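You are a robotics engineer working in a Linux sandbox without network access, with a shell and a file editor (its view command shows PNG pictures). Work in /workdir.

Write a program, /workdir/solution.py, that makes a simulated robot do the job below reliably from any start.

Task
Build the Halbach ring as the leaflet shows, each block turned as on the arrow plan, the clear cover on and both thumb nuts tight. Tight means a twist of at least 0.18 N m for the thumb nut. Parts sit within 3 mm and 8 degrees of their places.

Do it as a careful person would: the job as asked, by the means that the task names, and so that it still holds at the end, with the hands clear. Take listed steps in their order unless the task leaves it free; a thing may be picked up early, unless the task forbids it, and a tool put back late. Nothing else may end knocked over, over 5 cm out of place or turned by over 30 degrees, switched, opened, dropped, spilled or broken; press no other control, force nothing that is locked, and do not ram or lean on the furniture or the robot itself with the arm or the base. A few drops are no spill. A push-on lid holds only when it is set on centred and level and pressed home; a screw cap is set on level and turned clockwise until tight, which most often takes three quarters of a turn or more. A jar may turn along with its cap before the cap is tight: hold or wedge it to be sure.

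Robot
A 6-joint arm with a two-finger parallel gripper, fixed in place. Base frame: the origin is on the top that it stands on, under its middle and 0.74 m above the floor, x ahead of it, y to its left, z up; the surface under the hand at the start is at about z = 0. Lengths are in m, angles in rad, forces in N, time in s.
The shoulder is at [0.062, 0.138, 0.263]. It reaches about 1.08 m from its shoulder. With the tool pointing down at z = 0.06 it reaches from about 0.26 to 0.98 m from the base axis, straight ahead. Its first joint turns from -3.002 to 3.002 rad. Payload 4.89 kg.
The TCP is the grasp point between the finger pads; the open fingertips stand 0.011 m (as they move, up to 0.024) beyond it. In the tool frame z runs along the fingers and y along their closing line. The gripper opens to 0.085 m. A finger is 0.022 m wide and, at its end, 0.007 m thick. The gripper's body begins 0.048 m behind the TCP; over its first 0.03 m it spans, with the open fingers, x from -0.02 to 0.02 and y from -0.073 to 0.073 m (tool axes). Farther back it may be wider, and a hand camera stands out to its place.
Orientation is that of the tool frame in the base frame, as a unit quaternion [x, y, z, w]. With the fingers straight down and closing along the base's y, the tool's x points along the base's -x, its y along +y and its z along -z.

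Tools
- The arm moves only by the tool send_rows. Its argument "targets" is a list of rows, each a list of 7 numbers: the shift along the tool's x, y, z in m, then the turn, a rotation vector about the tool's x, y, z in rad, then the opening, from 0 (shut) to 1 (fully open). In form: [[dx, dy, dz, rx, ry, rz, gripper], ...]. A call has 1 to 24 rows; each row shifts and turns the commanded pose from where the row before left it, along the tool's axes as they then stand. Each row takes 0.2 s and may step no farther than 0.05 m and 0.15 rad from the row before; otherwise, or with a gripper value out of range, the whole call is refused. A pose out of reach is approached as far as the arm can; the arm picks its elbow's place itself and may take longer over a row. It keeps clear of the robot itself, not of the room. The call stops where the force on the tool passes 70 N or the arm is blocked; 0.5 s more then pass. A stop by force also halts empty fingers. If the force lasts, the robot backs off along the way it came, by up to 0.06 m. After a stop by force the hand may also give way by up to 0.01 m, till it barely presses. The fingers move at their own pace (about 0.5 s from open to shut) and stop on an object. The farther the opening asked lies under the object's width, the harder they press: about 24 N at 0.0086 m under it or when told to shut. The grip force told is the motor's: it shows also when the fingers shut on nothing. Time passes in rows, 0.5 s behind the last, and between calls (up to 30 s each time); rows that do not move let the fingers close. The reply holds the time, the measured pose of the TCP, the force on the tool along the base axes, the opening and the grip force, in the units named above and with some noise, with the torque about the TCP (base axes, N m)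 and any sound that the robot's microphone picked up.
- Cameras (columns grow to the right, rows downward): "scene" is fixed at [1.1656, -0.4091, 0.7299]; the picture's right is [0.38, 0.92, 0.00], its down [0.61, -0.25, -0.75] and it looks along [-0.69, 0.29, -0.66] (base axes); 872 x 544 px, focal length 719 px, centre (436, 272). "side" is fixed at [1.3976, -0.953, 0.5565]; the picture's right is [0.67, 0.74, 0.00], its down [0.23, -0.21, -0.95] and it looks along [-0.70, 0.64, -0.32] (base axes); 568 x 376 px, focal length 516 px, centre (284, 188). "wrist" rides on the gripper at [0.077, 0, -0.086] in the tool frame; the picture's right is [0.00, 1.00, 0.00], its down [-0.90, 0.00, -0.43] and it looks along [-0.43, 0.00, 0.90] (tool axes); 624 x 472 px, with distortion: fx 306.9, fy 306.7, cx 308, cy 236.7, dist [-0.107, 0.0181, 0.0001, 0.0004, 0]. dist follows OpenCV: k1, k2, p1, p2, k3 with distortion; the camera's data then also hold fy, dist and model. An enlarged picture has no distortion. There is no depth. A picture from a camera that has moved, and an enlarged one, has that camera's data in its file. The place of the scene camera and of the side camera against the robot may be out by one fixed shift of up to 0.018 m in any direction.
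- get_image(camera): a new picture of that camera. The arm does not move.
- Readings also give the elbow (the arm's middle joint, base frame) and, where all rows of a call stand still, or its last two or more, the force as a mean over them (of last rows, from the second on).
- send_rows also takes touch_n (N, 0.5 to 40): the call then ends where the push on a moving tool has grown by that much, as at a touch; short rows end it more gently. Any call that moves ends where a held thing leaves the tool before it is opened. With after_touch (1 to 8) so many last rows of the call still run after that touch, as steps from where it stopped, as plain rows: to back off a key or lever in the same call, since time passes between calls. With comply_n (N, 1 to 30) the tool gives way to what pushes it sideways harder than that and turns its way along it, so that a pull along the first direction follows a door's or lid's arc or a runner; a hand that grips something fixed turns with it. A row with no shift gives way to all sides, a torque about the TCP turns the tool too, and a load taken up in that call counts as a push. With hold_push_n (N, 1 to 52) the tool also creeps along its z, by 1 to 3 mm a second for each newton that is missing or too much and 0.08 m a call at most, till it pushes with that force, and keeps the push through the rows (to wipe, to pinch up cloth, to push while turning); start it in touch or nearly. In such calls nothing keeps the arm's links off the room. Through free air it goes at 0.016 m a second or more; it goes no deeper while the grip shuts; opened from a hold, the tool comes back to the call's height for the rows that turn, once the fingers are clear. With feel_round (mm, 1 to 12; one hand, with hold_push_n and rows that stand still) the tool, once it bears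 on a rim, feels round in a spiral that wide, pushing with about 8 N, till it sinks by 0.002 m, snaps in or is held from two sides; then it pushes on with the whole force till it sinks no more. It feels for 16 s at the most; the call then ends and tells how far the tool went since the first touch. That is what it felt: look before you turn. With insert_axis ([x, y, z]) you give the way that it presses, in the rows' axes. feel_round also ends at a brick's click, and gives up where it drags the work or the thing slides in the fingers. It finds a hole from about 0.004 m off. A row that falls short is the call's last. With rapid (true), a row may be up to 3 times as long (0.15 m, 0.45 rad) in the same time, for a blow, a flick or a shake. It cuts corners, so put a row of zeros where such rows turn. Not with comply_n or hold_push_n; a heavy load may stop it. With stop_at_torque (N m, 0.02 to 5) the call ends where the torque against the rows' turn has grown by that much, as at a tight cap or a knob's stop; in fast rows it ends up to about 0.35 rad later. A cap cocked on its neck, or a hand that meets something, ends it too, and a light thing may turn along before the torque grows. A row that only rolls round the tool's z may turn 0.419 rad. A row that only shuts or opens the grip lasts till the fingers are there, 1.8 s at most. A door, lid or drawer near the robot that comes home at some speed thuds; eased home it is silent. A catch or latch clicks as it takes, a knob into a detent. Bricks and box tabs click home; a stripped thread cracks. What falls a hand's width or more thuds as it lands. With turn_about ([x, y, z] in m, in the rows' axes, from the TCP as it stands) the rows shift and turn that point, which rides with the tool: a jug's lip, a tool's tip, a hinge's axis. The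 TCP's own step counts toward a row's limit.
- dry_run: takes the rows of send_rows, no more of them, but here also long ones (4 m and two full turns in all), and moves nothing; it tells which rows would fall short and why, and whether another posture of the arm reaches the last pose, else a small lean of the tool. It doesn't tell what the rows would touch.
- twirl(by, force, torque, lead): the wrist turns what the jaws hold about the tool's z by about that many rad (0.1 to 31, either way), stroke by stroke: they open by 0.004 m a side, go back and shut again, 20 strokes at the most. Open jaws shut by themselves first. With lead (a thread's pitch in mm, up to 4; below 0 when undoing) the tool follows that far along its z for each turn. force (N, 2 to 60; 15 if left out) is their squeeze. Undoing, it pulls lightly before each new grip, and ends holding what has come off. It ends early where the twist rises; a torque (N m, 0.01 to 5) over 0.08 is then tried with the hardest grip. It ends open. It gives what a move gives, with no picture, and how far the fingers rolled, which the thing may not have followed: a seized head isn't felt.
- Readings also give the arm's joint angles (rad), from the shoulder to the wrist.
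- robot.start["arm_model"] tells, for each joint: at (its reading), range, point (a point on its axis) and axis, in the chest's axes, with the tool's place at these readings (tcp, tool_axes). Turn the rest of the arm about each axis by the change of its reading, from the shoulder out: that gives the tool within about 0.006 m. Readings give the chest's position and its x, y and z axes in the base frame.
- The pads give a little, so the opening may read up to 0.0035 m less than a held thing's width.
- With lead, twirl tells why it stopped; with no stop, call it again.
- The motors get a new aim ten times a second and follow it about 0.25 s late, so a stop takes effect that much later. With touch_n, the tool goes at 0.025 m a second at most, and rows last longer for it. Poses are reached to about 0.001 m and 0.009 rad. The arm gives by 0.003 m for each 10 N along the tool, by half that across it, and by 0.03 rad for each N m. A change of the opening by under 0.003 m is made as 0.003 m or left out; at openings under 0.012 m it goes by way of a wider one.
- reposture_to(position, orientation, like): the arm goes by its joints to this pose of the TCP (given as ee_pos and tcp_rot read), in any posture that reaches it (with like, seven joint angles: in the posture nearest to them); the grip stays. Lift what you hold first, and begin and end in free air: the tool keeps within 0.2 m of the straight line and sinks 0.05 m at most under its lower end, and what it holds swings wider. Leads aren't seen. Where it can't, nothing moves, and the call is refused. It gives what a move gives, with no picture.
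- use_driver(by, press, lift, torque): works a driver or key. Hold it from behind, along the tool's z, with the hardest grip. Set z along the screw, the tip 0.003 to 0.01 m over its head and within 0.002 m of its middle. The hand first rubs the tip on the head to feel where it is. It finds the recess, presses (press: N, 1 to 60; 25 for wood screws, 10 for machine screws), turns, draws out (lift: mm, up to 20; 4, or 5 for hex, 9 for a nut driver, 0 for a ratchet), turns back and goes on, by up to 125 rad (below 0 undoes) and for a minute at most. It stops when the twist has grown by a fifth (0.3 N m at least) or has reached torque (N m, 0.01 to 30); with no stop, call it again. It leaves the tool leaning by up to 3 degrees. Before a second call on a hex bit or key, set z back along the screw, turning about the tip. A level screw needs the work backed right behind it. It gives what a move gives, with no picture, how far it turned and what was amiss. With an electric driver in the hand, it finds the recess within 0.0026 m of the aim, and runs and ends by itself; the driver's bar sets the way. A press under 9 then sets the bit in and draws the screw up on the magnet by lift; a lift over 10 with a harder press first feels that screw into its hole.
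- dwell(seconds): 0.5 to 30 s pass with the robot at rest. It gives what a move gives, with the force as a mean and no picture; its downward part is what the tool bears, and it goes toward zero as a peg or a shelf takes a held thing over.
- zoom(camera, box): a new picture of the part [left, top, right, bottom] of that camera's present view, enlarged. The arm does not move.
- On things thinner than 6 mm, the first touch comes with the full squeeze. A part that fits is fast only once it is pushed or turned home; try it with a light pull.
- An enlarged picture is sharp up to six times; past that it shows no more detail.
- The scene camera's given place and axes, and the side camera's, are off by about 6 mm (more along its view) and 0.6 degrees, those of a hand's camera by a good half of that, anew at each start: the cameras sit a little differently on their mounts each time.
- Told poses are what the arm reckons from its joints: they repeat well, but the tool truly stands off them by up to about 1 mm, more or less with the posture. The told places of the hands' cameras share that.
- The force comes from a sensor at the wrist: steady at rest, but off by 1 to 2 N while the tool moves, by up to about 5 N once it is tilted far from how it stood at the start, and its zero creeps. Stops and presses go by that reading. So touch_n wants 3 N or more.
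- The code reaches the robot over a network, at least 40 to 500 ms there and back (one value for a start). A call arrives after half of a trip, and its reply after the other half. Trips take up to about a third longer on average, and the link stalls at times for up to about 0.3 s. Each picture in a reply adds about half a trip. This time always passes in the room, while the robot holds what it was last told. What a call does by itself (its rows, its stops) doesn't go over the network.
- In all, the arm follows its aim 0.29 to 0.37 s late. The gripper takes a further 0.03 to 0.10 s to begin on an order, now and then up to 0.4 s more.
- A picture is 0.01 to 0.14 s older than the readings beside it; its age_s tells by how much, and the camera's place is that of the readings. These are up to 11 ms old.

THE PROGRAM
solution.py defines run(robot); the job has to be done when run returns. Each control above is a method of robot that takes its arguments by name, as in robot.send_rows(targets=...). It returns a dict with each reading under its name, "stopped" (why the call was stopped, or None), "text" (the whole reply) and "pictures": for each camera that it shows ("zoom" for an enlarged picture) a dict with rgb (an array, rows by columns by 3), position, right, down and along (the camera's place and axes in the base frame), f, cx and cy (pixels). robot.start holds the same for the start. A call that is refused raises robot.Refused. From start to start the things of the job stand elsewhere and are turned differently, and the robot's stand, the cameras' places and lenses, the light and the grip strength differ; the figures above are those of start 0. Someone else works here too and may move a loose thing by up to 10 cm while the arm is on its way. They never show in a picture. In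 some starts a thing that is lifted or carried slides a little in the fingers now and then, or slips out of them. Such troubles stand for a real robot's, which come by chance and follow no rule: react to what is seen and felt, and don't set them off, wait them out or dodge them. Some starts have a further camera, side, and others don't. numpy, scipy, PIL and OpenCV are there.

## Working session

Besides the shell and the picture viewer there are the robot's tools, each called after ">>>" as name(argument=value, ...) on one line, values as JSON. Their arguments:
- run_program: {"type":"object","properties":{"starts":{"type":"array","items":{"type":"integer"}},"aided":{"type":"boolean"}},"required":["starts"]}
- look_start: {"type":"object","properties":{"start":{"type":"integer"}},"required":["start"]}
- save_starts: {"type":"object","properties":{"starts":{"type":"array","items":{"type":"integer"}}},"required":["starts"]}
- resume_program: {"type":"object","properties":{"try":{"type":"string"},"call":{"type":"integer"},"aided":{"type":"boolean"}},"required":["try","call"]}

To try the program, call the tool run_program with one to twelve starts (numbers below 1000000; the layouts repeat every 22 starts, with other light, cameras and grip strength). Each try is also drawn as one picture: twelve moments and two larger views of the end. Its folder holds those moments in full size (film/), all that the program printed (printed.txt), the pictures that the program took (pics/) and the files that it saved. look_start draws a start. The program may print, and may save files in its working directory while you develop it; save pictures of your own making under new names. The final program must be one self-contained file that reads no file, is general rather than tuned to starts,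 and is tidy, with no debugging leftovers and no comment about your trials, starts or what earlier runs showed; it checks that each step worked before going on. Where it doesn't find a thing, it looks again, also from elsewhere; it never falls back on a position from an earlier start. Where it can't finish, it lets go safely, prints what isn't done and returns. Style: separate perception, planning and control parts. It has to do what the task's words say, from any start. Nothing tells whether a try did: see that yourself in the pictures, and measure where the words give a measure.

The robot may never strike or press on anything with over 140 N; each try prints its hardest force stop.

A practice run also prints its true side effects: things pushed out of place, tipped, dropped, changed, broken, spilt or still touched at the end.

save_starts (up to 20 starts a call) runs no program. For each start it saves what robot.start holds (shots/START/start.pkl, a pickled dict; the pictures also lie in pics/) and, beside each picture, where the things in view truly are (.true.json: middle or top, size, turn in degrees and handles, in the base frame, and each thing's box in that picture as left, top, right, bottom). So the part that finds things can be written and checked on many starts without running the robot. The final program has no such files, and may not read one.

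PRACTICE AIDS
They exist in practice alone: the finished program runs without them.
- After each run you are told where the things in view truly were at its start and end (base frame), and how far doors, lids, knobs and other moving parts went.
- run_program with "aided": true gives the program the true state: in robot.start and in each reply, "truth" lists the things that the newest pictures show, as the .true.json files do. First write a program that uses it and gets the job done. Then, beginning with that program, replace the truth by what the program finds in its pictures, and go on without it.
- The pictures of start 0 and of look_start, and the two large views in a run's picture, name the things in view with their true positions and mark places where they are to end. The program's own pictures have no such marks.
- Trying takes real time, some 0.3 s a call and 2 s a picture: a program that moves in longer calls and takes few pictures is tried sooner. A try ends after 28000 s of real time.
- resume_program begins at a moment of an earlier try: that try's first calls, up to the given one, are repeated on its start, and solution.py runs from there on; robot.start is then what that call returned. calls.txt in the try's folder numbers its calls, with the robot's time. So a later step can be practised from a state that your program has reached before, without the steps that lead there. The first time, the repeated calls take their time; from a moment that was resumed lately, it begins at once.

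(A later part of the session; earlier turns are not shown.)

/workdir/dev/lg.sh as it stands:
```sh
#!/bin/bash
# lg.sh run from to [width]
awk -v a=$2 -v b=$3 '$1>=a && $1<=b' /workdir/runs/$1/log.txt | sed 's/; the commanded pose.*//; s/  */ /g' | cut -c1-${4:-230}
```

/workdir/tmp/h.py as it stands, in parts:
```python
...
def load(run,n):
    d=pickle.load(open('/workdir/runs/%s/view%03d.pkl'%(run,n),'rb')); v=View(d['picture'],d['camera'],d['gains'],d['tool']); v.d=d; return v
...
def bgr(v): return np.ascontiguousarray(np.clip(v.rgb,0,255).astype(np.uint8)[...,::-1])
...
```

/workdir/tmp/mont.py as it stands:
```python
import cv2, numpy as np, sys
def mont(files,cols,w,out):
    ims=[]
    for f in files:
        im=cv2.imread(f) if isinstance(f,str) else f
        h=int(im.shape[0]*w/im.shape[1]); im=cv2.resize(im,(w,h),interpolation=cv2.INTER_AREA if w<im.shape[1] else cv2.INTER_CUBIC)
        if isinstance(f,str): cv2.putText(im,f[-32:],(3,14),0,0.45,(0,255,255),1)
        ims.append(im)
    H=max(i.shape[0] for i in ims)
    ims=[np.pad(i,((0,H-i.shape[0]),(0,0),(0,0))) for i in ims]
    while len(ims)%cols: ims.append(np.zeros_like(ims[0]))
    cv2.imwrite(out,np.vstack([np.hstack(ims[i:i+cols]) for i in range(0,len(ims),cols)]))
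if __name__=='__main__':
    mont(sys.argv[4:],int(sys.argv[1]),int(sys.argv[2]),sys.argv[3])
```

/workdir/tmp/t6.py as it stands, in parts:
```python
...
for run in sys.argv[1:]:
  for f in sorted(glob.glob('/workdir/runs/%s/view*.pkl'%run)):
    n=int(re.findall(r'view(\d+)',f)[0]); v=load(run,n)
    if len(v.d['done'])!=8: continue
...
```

```bash
cd /workdir; dev/lg.sh 021_start6 169 215 200 | grep -v TRUE
```

```text
169 193 23 send_rows 1 [ 450.4 -229.4 129.9] q7 -0.11 F [0.6, 0.4, -0.3] Tz 0.02 gap 0.0096 0.1 
169 193 23 INDUCED block 24 24 [ 450.4 -229.4 129.9] rel base [ 59.83 3.95 129.9 ]
170 193 23 get_image
170 193 23 PRINT Setback: the block slipped out of the fingers.
170 193 23 > recover 
172 195 23 send_rows 3 [ 428.2 -207.6 239.8] q7 -0.05 F [0.2, 0.3, -0.4] Tz -0.02 gap 0.0853 0.1 
173 195 23 zoom
173 195 25 map n(81,-401) n(394,-75) b(752,-221) b(821,-378) b(681,-155) c(216,-259)
173 195 25 > fit block
174 195 25 choose_grasp block[681.1 -154.6 16.0 y-175.7 t0.0] -> (grasp[681.1 -154.6 43.3 y94.3 t180.0] n7)
175 198 25 send_rows 7 [ 680.2 -154. 118.8] q7 1.04 F [0.4, 0.3, 0.1] Tz 0.02 gap 0.0344 0.0 
176 198 25 zoom
176 198 26 map n(81,-401) n(394,-75) b(752,-221) b(821,-378) c(216,-259) b(682,-158,z16,t180)
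177 198 26 zoom
177 198 26 measure_loose block[682.2 -158.1 16.0 y-168.5 t180.0] -> (block[682.0 -156.7 15.9 y-169.9 t180.0] 0.8929)
178 198 26 choose_grasp block[682.0 -156.7 15.9 y-169.9 t180.0] -> (grasp[679.3 -141.6 24.4 y100.1 t138.7]SHIFT[0.0 0.0 10.0 y0.0 t90.0] n8)
179 203 26 send_rows 8 [670.8 -92.5 81.8] q7 1.19 F [-0.1, 0.4, 0.2] Tz 0.15 gap 0.0313 0.0 
180 203 26 zoom
180 203 27 map n(81,-401) n(394,-75) b(752,-221) b(821,-378) c(216,-259) b(681,-155)
181 203 27 zoom
181 203 27 measure_loose block[681.5 -154.9 16.0 y-170.7 t0.0] -> (block[681.9 -157.2 15.4 y-170.4 t2.7] 0.7273)
182 203 27 choose_grasp block[681.9 -157.2 15.4 y-170.4 t2.7] -> (grasp[681.8 -155.9 42.6 y99.7 t177.3] n7)
183 206 27 send_rows 7 [ 680.9 -152.5 118. ] q7 0.96 F [0.1, 0.4, -0.4] Tz 0.01 gap 0.0344 0.0 
184 206 27 zoom
184 206 28 map n(81,-401) n(394,-75) b(752,-221) b(821,-378) c(216,-259) b(681,-157,z16,t180)
185 206 28 zoom
185 206 28 measure_loose block[681.1 -157.2 16.0 y-172.2 t180.0] -> (block[681.5 -157.0 15.9 y-170.1 t180.0] 0.9286)
186 206 28 choose_grasp block[681.5 -157.0 15.9 y-170.1 t180.0] -> (grasp[678.9 -141.9 24.4 y99.9 t138.7]SHIFT[0.0 0.0 10.0 y0.0 t90.0] n7)
187 210 28 send_rows 7 [669.8 -92.8 81.2] q7 1.19 F [-0.2, 0.3, 0.4] Tz 0.17 gap 0.0313 0.2 
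188 210 28 zoom
188 210 29 map n(81,-401) n(394,-75) b(752,-221) b(821,-378) c(216,-259) b(682,-155)
189 210 29 zoom
189 210 29 measure_loose block[681.5 -154.8 16.0 y-170.7 t0.0] -> (block[681.8 -157.6 15.0 y-170.3 t2.7] 0.7273)
190 210 29 choose_grasp block[681.8 -157.6 15.0 y-170.3 t2.7] -> (grasp[681.7 -156.3 42.3 y99.7 t177.3] n7)
191 212 29 send_rows 7 [ 681.1 -152.6 117.2] q7 0.96 F [0.2, 0.9, -0.1] Tz 0.01 gap 0.0344 0.0 
192 212 29 zoom
192 212 30 map n(81,-401) n(394,-75) b(752,-221) b(821,-378) c(216,-259) b(681,-157,z16,t180)
193 212 30 zoom
193 212 30 measure_loose block[681.3 -157.4 16.0 y-172.2 t180.0] -> (block[681.7 -157.1 15.9 y-170.0 t180.0] 0.8929)
194 212 31 choose_grasp block[681.7 -157.1 15.9 y-170.0 t180.0] -> (grasp[679.0 -142.0 24.4 y100.0 t138.7]SHIFT[0.0 0.0 10.0 y0.0 t90.0] n7)
195 216 31 send_rows 7 [670.8 -93.1 81.3] q7 1.19 F [0.1, 0.4, 0.7] Tz 0.14 gap 0.0313 0.0 
196 216 31 zoom
196 216 31 map n(81,-401) n(394,-75) b(752,-221) b(821,-378) c(216,-259) b(681,-154)
197 216 31 zoom
197 216 31 measure_loose block[681.4 -154.2 16.0 y-168.5 t0.0] -> (block[681.5 -155.0 15.8 y-170.0 t0.0] 0.5595)
198 216 31 choose_grasp block[681.5 -155.0 15.8 y-170.0 t0.0] -> (grasp[681.5 -155.0 43.1 y100.0 t180.0] n8)
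199 220 31 send_rows 8 [ 681.5 -155.2 118.1] q7 0.94 F [0.0, 0.7, -0.2] Tz 0.01 gap 0.0344 0.1 
200 220 31 zoom
200 220 32 map n(81,-401) n(394,-75) b(752,-221) b(821,-378) c(216,-259) b(682,-158,z16,t180)
201 220 32 zoom
201 220 32 measure_loose block[682.1 -157.8 16.0 y-170.7 t180.0] -> (block[681.7 -157.3 15.9 y-170.0 t180.0] 0.9643)
202 220 32 choose_grasp block[681.7 -157.3 15.9 y-170.0 t180.0] -> (grasp[679.1 -142.2 24.4 y100.0 t138.7]SHIFT[0.0 0.0 10.0 y0.0 t90.0] n8)
203 223 32 send_rows 8 [670.3 -93.7 80.6] q7 1.18 F [0.1, 0.9, 0.6] Tz 0.12 gap 0.0313 0.1 
204 223 33 zoom
204 223 33 map n(81,-401) n(394,-75) b(752,-221) b(821,-378) c(216,-259) b(681,-155)
205 223 33 zoom
205 223 33 measure_loose block[681.5 -154.6 16.0 y-169.3 t0.0] -> (block[681.8 -157.6 15.1 y-170.3 t2.8] 0.7403)
206 223 33 choose_grasp block[681.8 -157.6 15.1 y-170.3 t2.8] -> (grasp[681.7 -156.3 42.4 y99.7 t177.2] n7)
207 226 33 send_rows 7 [ 681.3 -152.4 117.5] q7 0.96 F [-0.3, 0.4, -0.2] Tz 0.01 gap 0.0344 0.1 
208 226 33 zoom
208 226 34 map n(81,-401) n(394,-75) b(752,-221) b(821,-378) c(216,-259) b(681,-158,z16,t180)
209 226 34 zoom
209 226 34 measure_loose block[681.4 -157.5 16.0 y-170.7 t180.0] -> (block[681.6 -157.1 15.9 y-170.0 t180.0] 0.8929)
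210 226 35 choose_grasp block[681.6 -157.1 15.9 y-170.0 t180.0] -> (grasp[678.9 -141.9 24.4 y100.0 t138.7]SHIFT[0.0 0.0 10.0 y0.0 t90.0] n7)
211 230 35 send_rows 7 [670.2 -92.8 81.1] q7 1.19 F [0.2, 0.6, 0.6] Tz 0.11 gap 0.0313 0.1 
212 230 35 zoom
212 230 35 map n(81,-401) n(394,-75) b(752,-221) b(821,-378) c(216,-259) b(682,-155)
213 230 35 zoom
213 230 35 measure_loose block[681.6 -155.1 16.0 y-169.3 t0.0] -> (block[681.6 -157.2 15.2 y-170.4 t2.7] 0.7403)
214 230 35 choose_grasp block[681.6 -157.2 15.2 y-170.4 t2.7] -> (grasp[681.6 -155.9 42.5 y99.6 t177.3] n7)
215 233 35 send_rows 7 [ 681.6 -152.5 117.3] q7 0.97 F [0.0, 0.5, -0.1] Tz 0.03 gap 0.0344 0.0 
```

```bash
cd /workdir; dev/lg.sh 021_start0 363 420 200 | grep -v TRUE
```

```text
363 472 35 send_rows 1 [762.8 -32.3 106.3] q7 -1.01 F [0.2, -0.5, -0.1] Tz 0.01 gap 0.0148 0.0 
363 472 35 INDUCED nut 3 9 [762.8 -32.3 106.3] rel base [253.55 35.66 106.3 ]
364 472 35 get_image
364 472 35 PRINT Setback: the nut slipped out of the fingers.
364 472 35 > recover 
366 474 35 send_rows 4 [741.4 -54. 239.8] q7 -1.06 F [-0.3, -0.2, -0.6] Tz -0.03 gap 0.0853 0.0 
367 474 35 zoom
367 474 35 map n(862,-58)
367 474 35 > fit nut
368 474 35 choose_grasp nut[862.4 -58.3 8.0 y0.0 t0.0] -> (grasp[862.4 -58.3 27.3 y-135.0 t180.0] n7)
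369 477 35 send_rows 7 [862.8 -58.3 102.4] q7 -1.02 F [-0.3, -0.6, 0.7] Tz 0.0 gap 0.0395 0.0 
370 477 35 zoom
370 477 36 map n(864,-59)
371 477 36 zoom
371 477 36 measure_loose nut[863.9 -59.0 8.0 y0.0 t0.0] -> (nut[864.8 -58.3 8.0 y0.0 t180.0] 0.8256)
372 477 38 choose_grasp nut[864.8 -58.3 8.0 y0.0 t180.0] -> (grasp[852.8 -51.4 23.2 y-30.0 t128.4]SHIFT[0.0 0.0 13.0 y-180.0 t90.0] n19)
373 484 38 send_rows 19 [801.8 -22.1 70.4] q7 -2.87 F [-1.4, 0.4, 1.6] Tz 0.07 gap 0.0395 0.1 
374 484 38 zoom
374 484 38 map n(863,-57)
375 484 38 zoom
375 484 38 measure_loose nut[862.9 -57.1 8.0 y0.0 t0.0] -> (nut[865.3 -58.1 8.1 y0.0 t180.0] 0.8563)
376 484 40 choose_grasp nut[865.3 -58.1 8.1 y0.0 t180.0] -> (grasp[853.3 -51.2 23.2 y-30.0 t128.4]SHIFT[0.0 0.0 13.0 y-180.0 t90.0] ([801.9 -22.0 105.0 y-30.1 t128.4] [801.9 -22.0 105.0 y-30.1 t128.4]
377 490 40 send_rows 2 [832.5 -36.6 62.6] q7 -2.88 F [-1.2, 0.6, 0.8] Tz 0.01 gap 0.04 0.1 stopped in row 2: the arm was blocked (forearm on something outside)
377 490 40 PRINT Setback: a move was stopped: stopped in row 2: the arm was blocked (forearm on something outside)
377 490 40 > recover 
378 491 40 send_rows 1 [832.5 -36.6 62.6] q7 -2.88 F [-1.0, 0.5, 0.7] Tz 0.01 gap 0.0489 0.0 
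380 492 40 send_rows 2 [781. -7.6 108.4] q7 -2.85 F [-1.3, 0.2, 0.7] Tz 0.06 gap 0.0489 0.0 
382 495 40 send_rows 7 [854.2 -58.4 239.8] q7 -2.60 F [-0.5, -0.2, 0.2] Tz -0.02 gap 0.0848 0.0 
383 495 40 zoom
383 495 41 map n(865,-58)
383 495 41 > fit nut
384 495 41 choose_grasp nut[865.3 -58.5 8.0 y0.0 t0.0] -> (grasp[865.3 -58.5 27.3 y-90.0 t180.0] n8)
385 498 41 send_rows 8 [864.6 -58.4 102.5] q7 -1.81 F [-0.1, -0.2, 0.2] Tz -0.01 gap 0.0395 0.0 
386 498 41 zoom
386 498 41 map n(865,-59)
387 498 41 zoom
387 498 41 measure_loose nut[865.1 -59.1 8.0 y0.0 t0.0] -> (nut[864.8 -58.4 8.0 y0.0 t180.0] 0.8895)
388 498 43 choose_grasp nut[864.8 -58.4 8.0 y0.0 t180.0] -> (grasp[852.8 -51.5 23.1 y-29.9 t128.4]SHIFT[0.0 0.0 13.0 y-180.0 t90.0] n14)
389 504 43 send_rows 14 [801.7 -21.9 70. ] q7 -2.87 F [-1.4, 0.2, 1.2] Tz 0.08 gap 0.0395 0.0 
390 504 43 zoom
390 504 43 map n(862,-57)
391 504 43 zoom
391 504 43 measure_loose nut[862.4 -56.9 8.0 y0.0 t0.0] -> (nut[864.8 -58.0 8.0 y-0.0 t179.9] 0.908)
392 504 46 choose_grasp nut[864.8 -58.0 8.0 y-0.0 t179.9] -> (grasp[852.8 -51.1 23.1 y-30.0 t128.4]SHIFT[0.0 0.0 13.0 y-180.0 t90.0] n5)
393 510 46 send_rows 2 [824.1 -34.7 57.2] q7 -2.88 F [-1.1, 0.4, 0.1] Tz 0.03 gap 0.0395 0.0 stopped in row 2: the arm was blocked (forearm on something outside)
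393 510 46 PRINT Setback: a move was stopped: stopped in row 2: the arm was blocked (forearm on something outside)
393 510 46 > recover 
394 511 46 send_rows 1 [824.5 -34.7 57.2] q7 -2.88 F [-0.9, 0.4, 0.7] Tz 0.03 gap 0.0489 0.0 
396 512 46 send_rows 2 [773.4 -5.9 103.5] q7 -2.86 F [-1.0, 0.4, 0.8] Tz 0.03 gap 0.0489 0.0 
398 515 46 send_rows 9 [845.7 -56.2 240.7] q7 -2.60 F [-0.2, -0.2, 0.2] Tz -0.02 gap 0.0853 0.0 
399 515 46 zoom
399 515 46 map n(865,-58)
399 515 46 > fit nut
399 515 46 > search_parts nut
400 515 46 get_image
400 515 46 find_base -> (0.9035 [490.2 -46.0 0.0 y-2.4 t0.0])
400 515 47 map n(871,-57)
401 515 47 get_image
401 515 47 find_base -> (0.8037 [520.9 -56.6 0.0 y-3.0 t0.0])
401 515 47 map n(856,-55)
403 519 47 send_rows 8 [545.5 -95.7 309.7] q7 -2.82 F [0.3, 0.1, -0.7] Tz -0.01 gap 0.0853 0.0 
404 519 47 zoom
404 519 47 map n(856,-55)
406 521 47 send_rows 4 [396.8 -54.4 310.4] q7 -2.52 F [0.1, -0.2, -0.4] Tz 0.0 gap 0.0853 0.3 
407 521 47 zoom
407 521 48 map n(856,-55) n(424,-56,z59,t0)
408 521 48 choose_grasp nut[424.1 -55.5 59.0 y0.0 t0.0] -> (grasp[424.1 -55.5 78.3 y180.0 t180.0] n14)
409 526 48 send_rows 14 [424.4 -55.3 153.9] q7 -0.52 F [0.0, -0.1, 0.3] Tz 0.01 gap 0.0395 0.1 
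410 526 48 zoom
410 526 48 map n(856,-55) n(425,-56,z59,t0)
411 526 48 zoom
411 526 48 measure_loose nut[424.9 -55.9 59.0 y0.0 t0.0] -> (nut[423.8 -56.0 58.9 y-0.0 t0.0] 0.7935)
412 526 49 choose_grasp nut[423.8 -56.0 58.9 y-0.0 t0.0] -> (grasp[423.8 -56.0 78.2 y180.0 t180.0] ([423.8 -56.0 153.2 y180.0 t180.0]))
413 528 49 send_rows 2 [422.8 -55.8 106.9] q7 -0.53 F [0.0, -0.3, -0.1] Tz 0.01 gap 0.0395 0.1 
414 531 49 send_rows 8 {'touch_n': 4.0} [423.6 -56.2 78.6] q7 -0.53 F [0.1, -0.1, 0.6] Tz 0.01 gap 0.0395 0.0 
415 532 49 send_rows 1 [423.6 -55.8 78.5] q7 -0.53 F [0.6, 1.8, 1.0] Tz 0.07 gap 0.026 24.2 
415 532 49 > lift_off_base 
416 533 49 send_rows 5 {'touch_n': 6.0} [423.6 -55.8 78.4] q7 -0.53 F [-0.4, 0.7, 1.1] Tz 0.06 gap 0.026 23.1 stopped in row 2: the force on the tool changed by as much as was asked; the commanded pos
417 534 49 send_rows 1 [423.7 -55.8 78.4] q7 -0.53 F [0.4, 0.0, 0.3] Tz 0.0 gap 0.0348 0.0 
419 535 49 send_rows 2 [423.7 -56.1 153.1] q7 -0.53 F [-0.2, -0.2, -0.6] Tz -0.02 gap 0.0348 0.0 
419 535 49 PRINT Setback: the nut holds fast on the base.
419 535 49 > recover 
```

```bash
cd /workdir; dev/lg.sh 021_start3 304 345 220 | grep -v "TRUE\|send_rows\|zoom"|head -30; dev/lg.sh 021_start5 625 650 220 | grep -v "TRUE\|send_rows\|zoom"; cd tmp; cat > t8.py <<'E'
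from h import *
import re
ims=[]
for run,a,b in (('021_start3',304,313),('021_start5',625,640)):
  ns=[int(re.findall(r'view(\d+)',f)[0]) for f in sorted(glob.glob('/workdir/runs/%s/view*.pkl'%run))]
  for n in [n for n in ns if a<=n<=b][:3]:
    im=bgr(load(run,n)); cv2.putText(im,str(n),(3,24),0,.7,(0,0,255),2); ims.append(im)
mont(ims,3,520,'o.png')
E
python3 t8.py
```

```text
304 322 30 get_image
304 322 30 PRINT Setback: the cover slipped out of the fingers.
304 322 30 > recover 
307 324 31 map n(237,87) n(289,-207,z13,t90)
307 324 31 > fit cover
307 324 31 > search_parts cover
308 324 31 get_image
308 324 31 find_base -> (0.994 [433.1 198.1 0.0 y116.7 t0.0])
308 324 32 map n(237,87) n(289,-207,z13,t90)
309 324 32 get_image
309 324 32 find_base -> (0.8501 [426.2 219.4 0.0 y116.5 t0.0])
309 324 32 map n(237,87) n(289,-207,z13,t90)
312 328 33 map n(237,87) n(289,-207,z13,t90) c(350,107)
313 328 33 choose_grasp cover[350.3 107.4 0.0 y133.3 t0.0] -> (grasp[350.3 107.4 30.0 y43.3 t180.0] n7)
315 331 34 map n(289,-207,z13,t90) n(246,84,z13,t90) c(366,112)
315 331 34 measure_loose cover[366.5 112.3 0.0 y120.6 t0.0] -> (cover[365.7 113.1 -0.1 y121.5 t0.0] 0.226)
316 331 34 choose_grasp cover[365.7 113.1 -0.1 y121.5 t0.0] -> (grasp[365.6 113.1 30.0 y31.5 t180.0] ([355.4 109.3 105.1 y39.4 t180.0] [365.6 113.1 105.0 y31.5 t180.0]))
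318 334 34 PRINT Setback: the fingers touched something before they were round the cover.
318 334 34 > recover 
324 338 34 map n(289,-207,z13,t90) n(246,84,z13,t90) c(356,114)
324 338 34 > fit cover
325 338 34 choose_grasp cover[356.4 113.6 0.0 y126.9 t0.0] -> (grasp[356.4 113.6 30.0 y36.9 t180.0] n4)
327 340 35 map n(289,-207,z13,t90) n(246,84,z13,t90) c(365,113)
327 340 35 measure_loose cover[364.6 113.3 0.0 y121.7 t0.0] -> (cover[365.6 113.5 0.0 y122.5 t0.0] 0.2381)
328 340 35 choose_grasp cover[365.6 113.5 0.0 y122.5 t0.0] -> (grasp[365.6 113.5 30.0 y32.5 t180.0] ([365.6 113.5 105.0 y32.5 t180.0]))
330 344 35 PRINT Setback: the fingers touched something before they were round the cover.
330 344 35 > recover 
336 347 36 map n(289,-207,z13,t90) n(246,84,z13,t90) c(356,117)
336 347 36 > fit cover
336 347 36 > search_parts cover
625 723 119 get_image
625 723 119 PRINT Setback: the cover slipped out of the fingers.
625 723 119 > recover 
628 725 120 map n(263,-114) n(329,-332) c(371,-226,z46,t0)
628 725 120 > fit cover
629 725 120 choose_grasp cover[370.8 -225.8 46.0 y161.5 t0.0] -> (grasp[370.8 -225.8 76.0 y-108.5 t180.0] ([417.9 -205.9 222.3 y-93.7 t180.0] [394.4 -215.8 186.6 y-101.1 t180.0] [370.8 -225.8 151.0 y-108.5 t180.0]))
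631 727 121 map n(263,-114) n(329,-332) c(364,-227,z46,t0)
631 727 121 measure_loose cover[363.6 -227.0 46.0 y161.5 t0.0] -> (cover[364.4 -228.5 45.9 y160.8 t0.0] 0.378)
632 727 121 choose_grasp cover[364.4 -228.5 45.9 y160.8 t0.0] -> (grasp[364.4 -228.5 75.9 y-109.2 t180.0] ([364.4 -228.5 150.9 y-109.2 t180.0]))
635 733 121 PRINT Setback: the fingers closed to 0.032 m, which is not the cover's width.
635 733 121 > recover 
641 738 122 map n(263,-114) n(329,-332) c(362,-241,z46,t0)
641 738 122 > fit cover
642 738 122 choose_grasp cover[362.2 -241.1 46.0 y161.5 t0.0] -> (grasp[362.2 -241.1 76.0 y-108.5 t180.0] ([354.4 -253.6 222.1 y-111.7 t179.9] [358.3 -247.3 186.6 y-110.1 t180.0] [362.2 -241.1 151.0 y-108.5 t180.0]))
644 740 122 map n(263,-114) n(329,-332) c(368,-241,z46,t0)
644 740 122 measure_loose cover[367.6 -241.2 46.0 y162.1 t0.0] -> (cover[367.8 -241.8 46.0 y164.9 t0.0] 0.2432)
645 740 122 choose_grasp cover[367.8 -241.8 46.0 y164.9 t0.0] -> (grasp[367.8 -241.8 76.0 y-105.1 t180.0] ([367.8 -241.8 151.0 y-105.1 t180.0]))
648 745 122 PRINT Setback: the fingers closed to 0.033 m, which is not the cover's width.
648 745 122 > recover 
```

View /workdir/tmp/o.png

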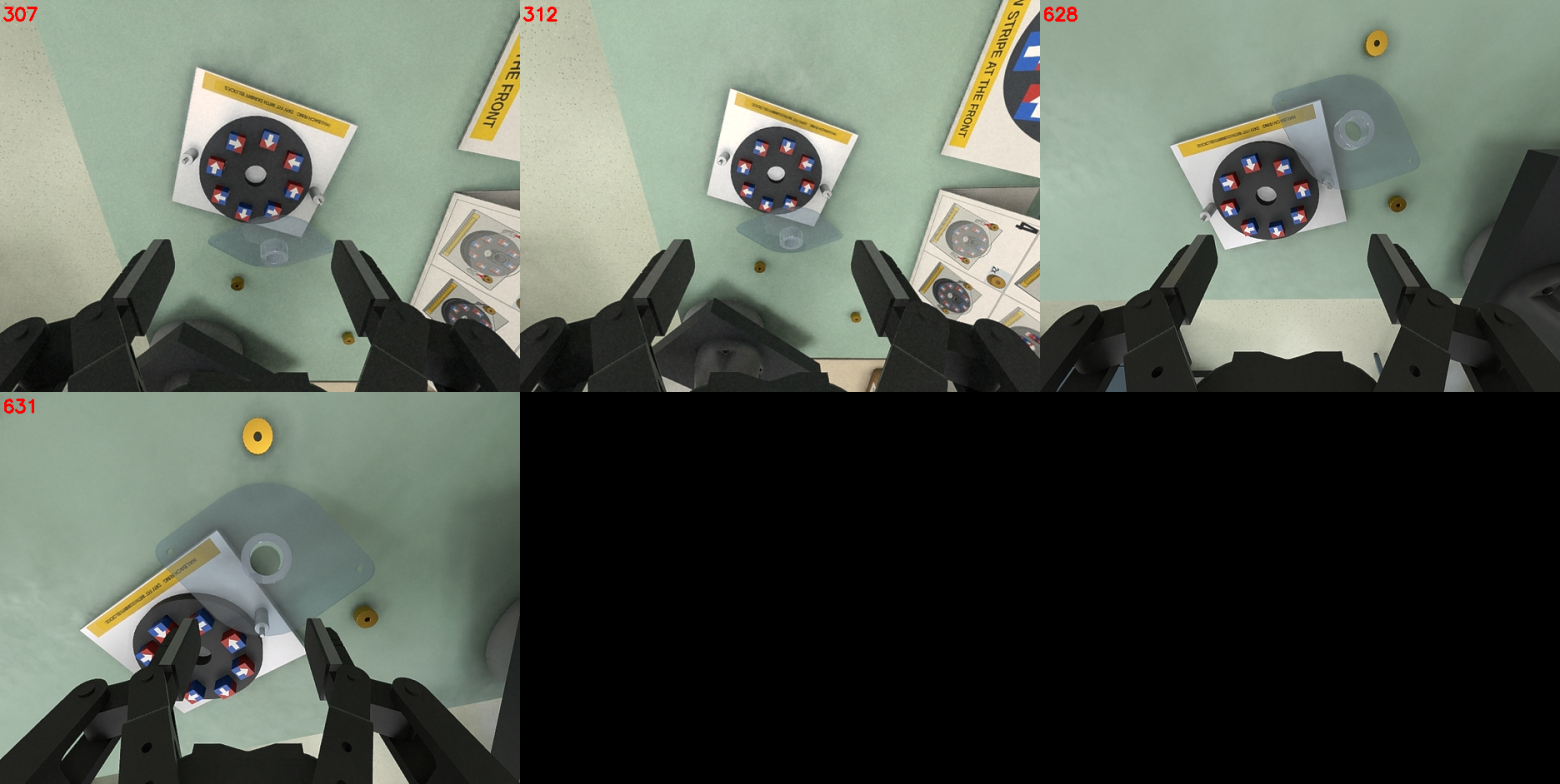

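```bash
cd /workdir; dev/lg.sh 021_start5 221 345 170 | grep -v "TRUE\|send_rows\|zoom\|map\|base fit\|track_base" | head -60;  dev/lg.sh 021_start5 531 600 170 | grep -v "TRUE\|send_rows\|zoom\|map\|base fit\|track_base" | head -24
```

```text
221 232 20 get_image
221 232 20 PRINT Setback: the block slipped out of the fingers.
221 232 20 > recover 
224 233 21 > fit block
225 233 21 choose_grasp block[787.5 -338.1 16.0 y-13.6 t0.0] -> (grasp[787.5 -338.1 43.3 y-103.6 t180.0] n5)
228 236 22 measure_loose block[787.5 -338.8 10.0 y166.4 t90.0] -> (block[786.8 -338.8 10.0 y-116.7 t90.0] 0.8036)
229 236 22 choose_grasp block[786.8 -338.8 10.0 y-116.7 t90.0] -> (grasp[775.8 -335.9 24.5 y165.1 t138.7]SHIFT[0.0 0.0 16.0 y0.0 t0.0] n15)
232 242 23 measure_loose block[787.5 -338.6 10.0 y-15.0 t90.0] -> (block[787.9 -339.4 10.0 y177.7 t90.0] 0.7857)
233 242 24 choose_grasp block[787.9 -339.4 10.0 y177.7 t90.0] -> (grasp[787.9 -339.4 29.2 y-104.9 t180.0]SHIFT[0.0 0.0 10.0 y0.0 t90.0] n15)
236 247 24 measure_loose block[786.9 -338.5 10.0 y165.0 t90.0] -> (block[786.6 -338.7 10.1 y-129.0 t90.0] 0.8571)
237 247 25 choose_grasp block[786.6 -338.7 10.1 y-129.0 t90.0] -> (grasp[775.6 -335.8 24.6 y165.1 t138.7]SHIFT[0.0 0.0 16.0 y0.0 t0.0] n15)
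240 252 27 measure_loose block[786.9 -338.5 10.0 y-13.6 t90.0] -> (block[787.9 -339.6 10.0 y173.7 t90.0] 0.75)
241 252 27 choose_grasp block[787.9 -339.6 10.0 y173.7 t90.0] -> (grasp[787.9 -339.6 29.2 y-105.0 t180.0]SHIFT[0.0 0.0 10.0 y0.0 t90.0] n15)
244 259 28 measure_loose block[786.8 -339.0 10.0 y-15.0 t90.0] -> (block[786.6 -338.8 10.1 y-107.6 t90.0] 0.8214)
245 259 28 choose_grasp block[786.6 -338.8 10.1 y-107.6 t90.0] -> (grasp[786.6 -338.8 29.2 y-105.0 t180.0]SHIFT[0.0 0.0 10.0 y0.0 t90.0] ([786.6 -338.8 105.0 y-105.0 t180
248 265 28 > set_down (([0.0 0.0 10.0 y0.0 t90.0] 1))
251 272 30 measure_held block[-0.0 -0.0 19.2 y0.0 t90.0] -> ([-2.9 -0.1 23.5 y1.7 t90.0] 0.8393)
259 278 31 measure_loose block[783.9 -337.2 10.0 y30.0 t90.0] -> (block[785.7 -336.3 10.0 y124.1 t90.0] 0.8036)
259 278 31 set_down -> block[785.7 -336.3 10.0 y124.1 t90.0]
260 278 31 choose_grasp block[785.7 -336.3 10.0 y124.1 t90.0] -> (grasp[785.7 -336.3 29.2 y120.2 t180.0]SHIFT[0.0 0.0 10.0 y0.0 t90.0] ([785.7 -336.3 105.0 y120.2 t180.0]
263 284 31 > set_down (([0.0 0.0 10.0 y0.0 t90.0] 1))
266 288 32 measure_held block[0.0 0.0 19.2 y0.0 t90.0] -> ([0.6 -0.9 19.3 y7.7 t90.0] 0.7857)
274 293 33 measure_loose block[786.7 -335.6 10.0 y60.0 t90.0] -> (block[786.1 -336.0 10.0 y159.6 t90.0] 0.875)
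274 293 33 set_down -> block[786.1 -336.0 10.0 y159.6 t90.0]
275 293 34 choose_grasp block[786.1 -336.0 10.0 y159.6 t90.0] -> (grasp[793.8 -322.8 24.5 y-120.3 t138.7]SHIFT[0.0 0.0 16.0 y0.0 t0.0] n15)
278 298 34 measure_loose block[785.8 -336.6 10.0 y-120.0 t90.0] -> (block[786.3 -335.9 10.0 y47.0 t90.0] 0.9107)
279 298 35 choose_grasp block[786.3 -335.9 10.0 y47.0 t90.0] -> (grasp[786.3 -335.9 29.2 y149.4 t180.0]SHIFT[0.0 0.0 10.0 y0.0 t90.0] n15)
282 304 35 measure_loose block[785.7 -337.4 10.0 y-120.0 t90.0] -> (block[786.2 -336.5 10.0 y137.8 t90.0] 0.8214)
283 304 36 choose_grasp block[786.2 -336.5 10.0 y137.8 t90.0] -> (grasp[786.2 -336.5 29.2 y149.7 t180.0]SHIFT[0.0 0.0 10.0 y0.0 t90.0] ([786.2 -336.5 105.0 y149.7 t180.0]
286 310 36 > set_down (([0.0 0.0 10.0 y0.0 t90.0] 1))
289 314 37 measure_held block[0.0 0.0 19.2 y-0.0 t90.0] -> ([-2.3 -0.2 23.5 y-3.1 t90.1] 0.8036)
297 319 38 measure_loose block[783.6 -334.2 10.0 y30.0 t90.0] -> (block[785.0 -333.5 9.9 y106.4 t90.0] 0.7679)
297 319 38 set_down -> block[785.0 -333.5 9.9 y106.4 t90.0]
298 319 39 choose_grasp block[785.0 -333.5 9.9 y106.4 t90.0] -> (grasp[785.0 -333.5 29.1 y120.4 t180.0]SHIFT[0.0 0.0 10.0 y0.0 t90.0] ([785.0 -333.5 105.0 y120.4 t180.0])
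301 326 39 > set_down (([0.0 0.0 10.0 y0.0 t90.0] 1))
303 328 40 PRINT Setback: the block slipped out of the fingers.
303 328 40 > recover 
309 333 41 > fit block
310 333 41 choose_grasp block[785.4 -334.9 16.0 y31.4 t0.0] -> (grasp[785.4 -334.9 43.3 y121.4 t180.0] ([770.8 -320.0 199.4 y130.5 t180.0] [778.1 -327.5 158.8 y125.9 t180
313 335 42 measure_loose block[784.6 -335.1 10.0 y31.4 t90.0] -> (block[786.1 -335.2 10.0 y140.6 t90.0] 0.8214)
314 335 42 choose_grasp block[786.1 -335.2 10.0 y140.6 t90.0] -> (grasp[786.1 -335.2 29.2 y120.7 t180.0]SHIFT[0.0 0.0 10.0 y0.0 t90.0] ([786.1 -335.2 105.0 y120.7 t180.0]
317 342 42 > set_down (([0.0 0.0 10.0 y0.0 t90.0] 1))
320 347 43 INDUCED block 7 9 [ 785.9 -335.1 89.5] rel base [ 248.44 -272.01 89.5 ]
321 347 43 get_image
321 347 43 PRINT Setback: the block slipped out of the fingers.
321 347 43 > recover 
327 350 44 > fit block
328 350 44 choose_grasp block[784.2 -338.3 16.0 y62.9 t0.0] -> (grasp[784.2 -338.3 43.3 y152.9 t180.0] ([766.5 -328.3 199.5 y155.9 t180.0] [775.3 -333.3 158.9 y154.4 t180
331 354 45 measure_loose block[784.3 -338.2 10.0 y62.9 t90.0] -> (block[784.7 -337.5 10.0 y153.2 t90.0] 0.8214)
332 354 45 choose_grasp block[784.7 -337.5 10.0 y153.2 t90.0] -> (grasp[791.9 -324.0 24.5 y-118.1 t138.7]SHIFT[0.0 0.0 16.0 y0.0 t0.0] n15)
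335 359 46 measure_loose block[784.8 -338.1 10.0 y-117.1 t90.0] -> (block[784.7 -337.1 10.0 y5.3 t90.0] 0.9286)
336 359 47 choose_grasp block[784.7 -337.1 10.0 y5.3 t90.0] -> (grasp[784.7 -337.1 29.2 y151.6 t180.0]SHIFT[0.0 0.0 10.0 y0.0 t90.0] n15)
339 364 47 measure_loose block[784.6 -337.4 10.0 y61.4 t90.0] -> (block[784.5 -337.4 10.1 y155.2 t90.0] 0.8214)
340 364 48 choose_grasp block[784.5 -337.4 10.1 y155.2 t90.0] -> (grasp[791.8 -323.9 24.6 y-118.2 t138.7]SHIFT[0.0 0.0 16.0 y0.0 t0.0] n15)
343 370 49 measure_loose block[784.5 -337.8 10.0 y-117.1 t90.0] -> (block[784.8 -337.0 10.1 y-119.9 t90.0] 0.8929)
344 370 49 choose_grasp block[784.8 -337.0 10.1 y-119.9 t90.0] -> (grasp[784.8 -337.0 29.2 y151.6 t180.0]SHIFT[0.0 0.0 10.0 y0.0 t90.0] n15)
531 617 105 measure_loose block[784.2 -338.2 10.0 y-118.6 t90.0] -> (block[784.7 -337.5 10.0 y-125.8 t90.0] 0.9107)
531 617 105 PRINT Setback: no block could be taken.
531 617 105 > recover 
537 623 106 > fit block
538 623 107 choose_grasp block[784.7 -337.5 10.0 y-125.8 t90.0] -> (grasp[784.7 -337.5 29.2 y151.6 t180.0]SHIFT[0.0 0.0 10.0 y0.0 t90.0] n10)
541 627 107 measure_loose block[784.1 -338.2 10.0 y61.4 t90.0] -> (block[784.6 -337.4 10.0 y157.2 t90.0] 0.8571)
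542 627 108 choose_grasp block[784.6 -337.4 10.0 y157.2 t90.0] -> (grasp[791.8 -323.8 24.5 y-118.1 t138.7]SHIFT[0.0 0.0 16.0 y0.0 t0.0] n15)
545 632 109 measure_loose block[784.1 -338.1 10.0 y-117.1 t90.0] -> (block[784.7 -337.3 10.0 y-116.4 t90.0] 0.9107)
546 632 109 choose_grasp block[784.7 -337.3 10.0 y-116.4 t90.0] -> (grasp[784.7 -337.2 29.2 y151.6 t180.0]SHIFT[0.0 0.0 10.0 y0.0 t90.0] n15)
549 638 110 measure_loose block[783.9 -339.3 10.0 y61.4 t90.0] -> (block[784.4 -337.5 10.0 y162.5 t90.0] 0.875)
550 638 110 choose_grasp block[784.4 -337.5 10.0 y162.5 t90.0] -> (grasp[791.6 -324.0 24.5 y-118.1 t138.7]SHIFT[0.0 0.0 16.0 y0.0 t0.0] n15)
553 643 111 measure_loose block[784.2 -337.8 10.0 y-118.6 t90.0] -> (block[784.7 -337.2 10.0 y-118.0 t90.0] 0.875)
554 643 112 choose_grasp block[784.7 -337.2 10.0 y-118.0 t90.0] -> (grasp[784.7 -337.2 29.1 y151.6 t180.0]SHIFT[0.0 0.0 10.0 y0.0 t90.0] n15)
557 649 112 measure_loose block[784.2 -338.2 10.0 y-118.6 t90.0] -> (block[784.3 -337.6 10.0 y159.3 t90.0] 0.8214)
558 649 113 choose_grasp block[784.3 -337.6 10.0 y159.3 t90.0] -> (grasp[784.3 -337.6 29.2 y151.9 t180.0]SHIFT[0.0 0.0 10.0 y0.0 t90.0] ([784.3 -337.6 105.0 y151.9 t180.0
561 655 113 > set_down (([0.0 0.0 10.0 y0.0 t90.0] 1))
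564 659 114 measure_held block[0.0 0.0 19.2 y-0.0 t90.0] -> ([-3.7 -0.2 24.5 y0.6 t90.0] 0.8393)
572 665 115 measure_loose block[782.6 -335.1 10.0 y-165.0 t90.0] -> (block[783.7 -335.0 10.0 y110.5 t90.0] 0.8214)
572 665 115 set_down -> block[783.7 -335.0 10.0 y110.5 t90.0]
573 665 116 choose_grasp block[783.7 -335.0 10.0 y110.5 t90.0] -> (grasp[772.8 -338.0 24.5 y-164.9 t138.7]SHIFT[0.0 0.0 16.0 y0.0 t0.0] n15)
576 671 117 measure_loose block[783.9 -334.5 10.0 y-163.6 t90.0] -> (block[784.7 -334.5 10.3 y-156.6 t90.0] 0.9167)
577 671 117 choose_grasp block[784.7 -334.5 10.3 y-156.6 t90.0] -> (grasp[773.7 -337.5 24.8 y-164.8 t138.7]SHIFT[0.0 0.0 16.0 y0.0 t0.0] n5)
580 677 117 > set_down (([0.0 0.0 16.0 y0.0 t0.0] 0))
583 681 117 measure_held block[1.0 0.0 18.4 y-0.0 t131.3] -> ([1.9 0.1 18.5 y0.0 t131.8] 0.8452)
```

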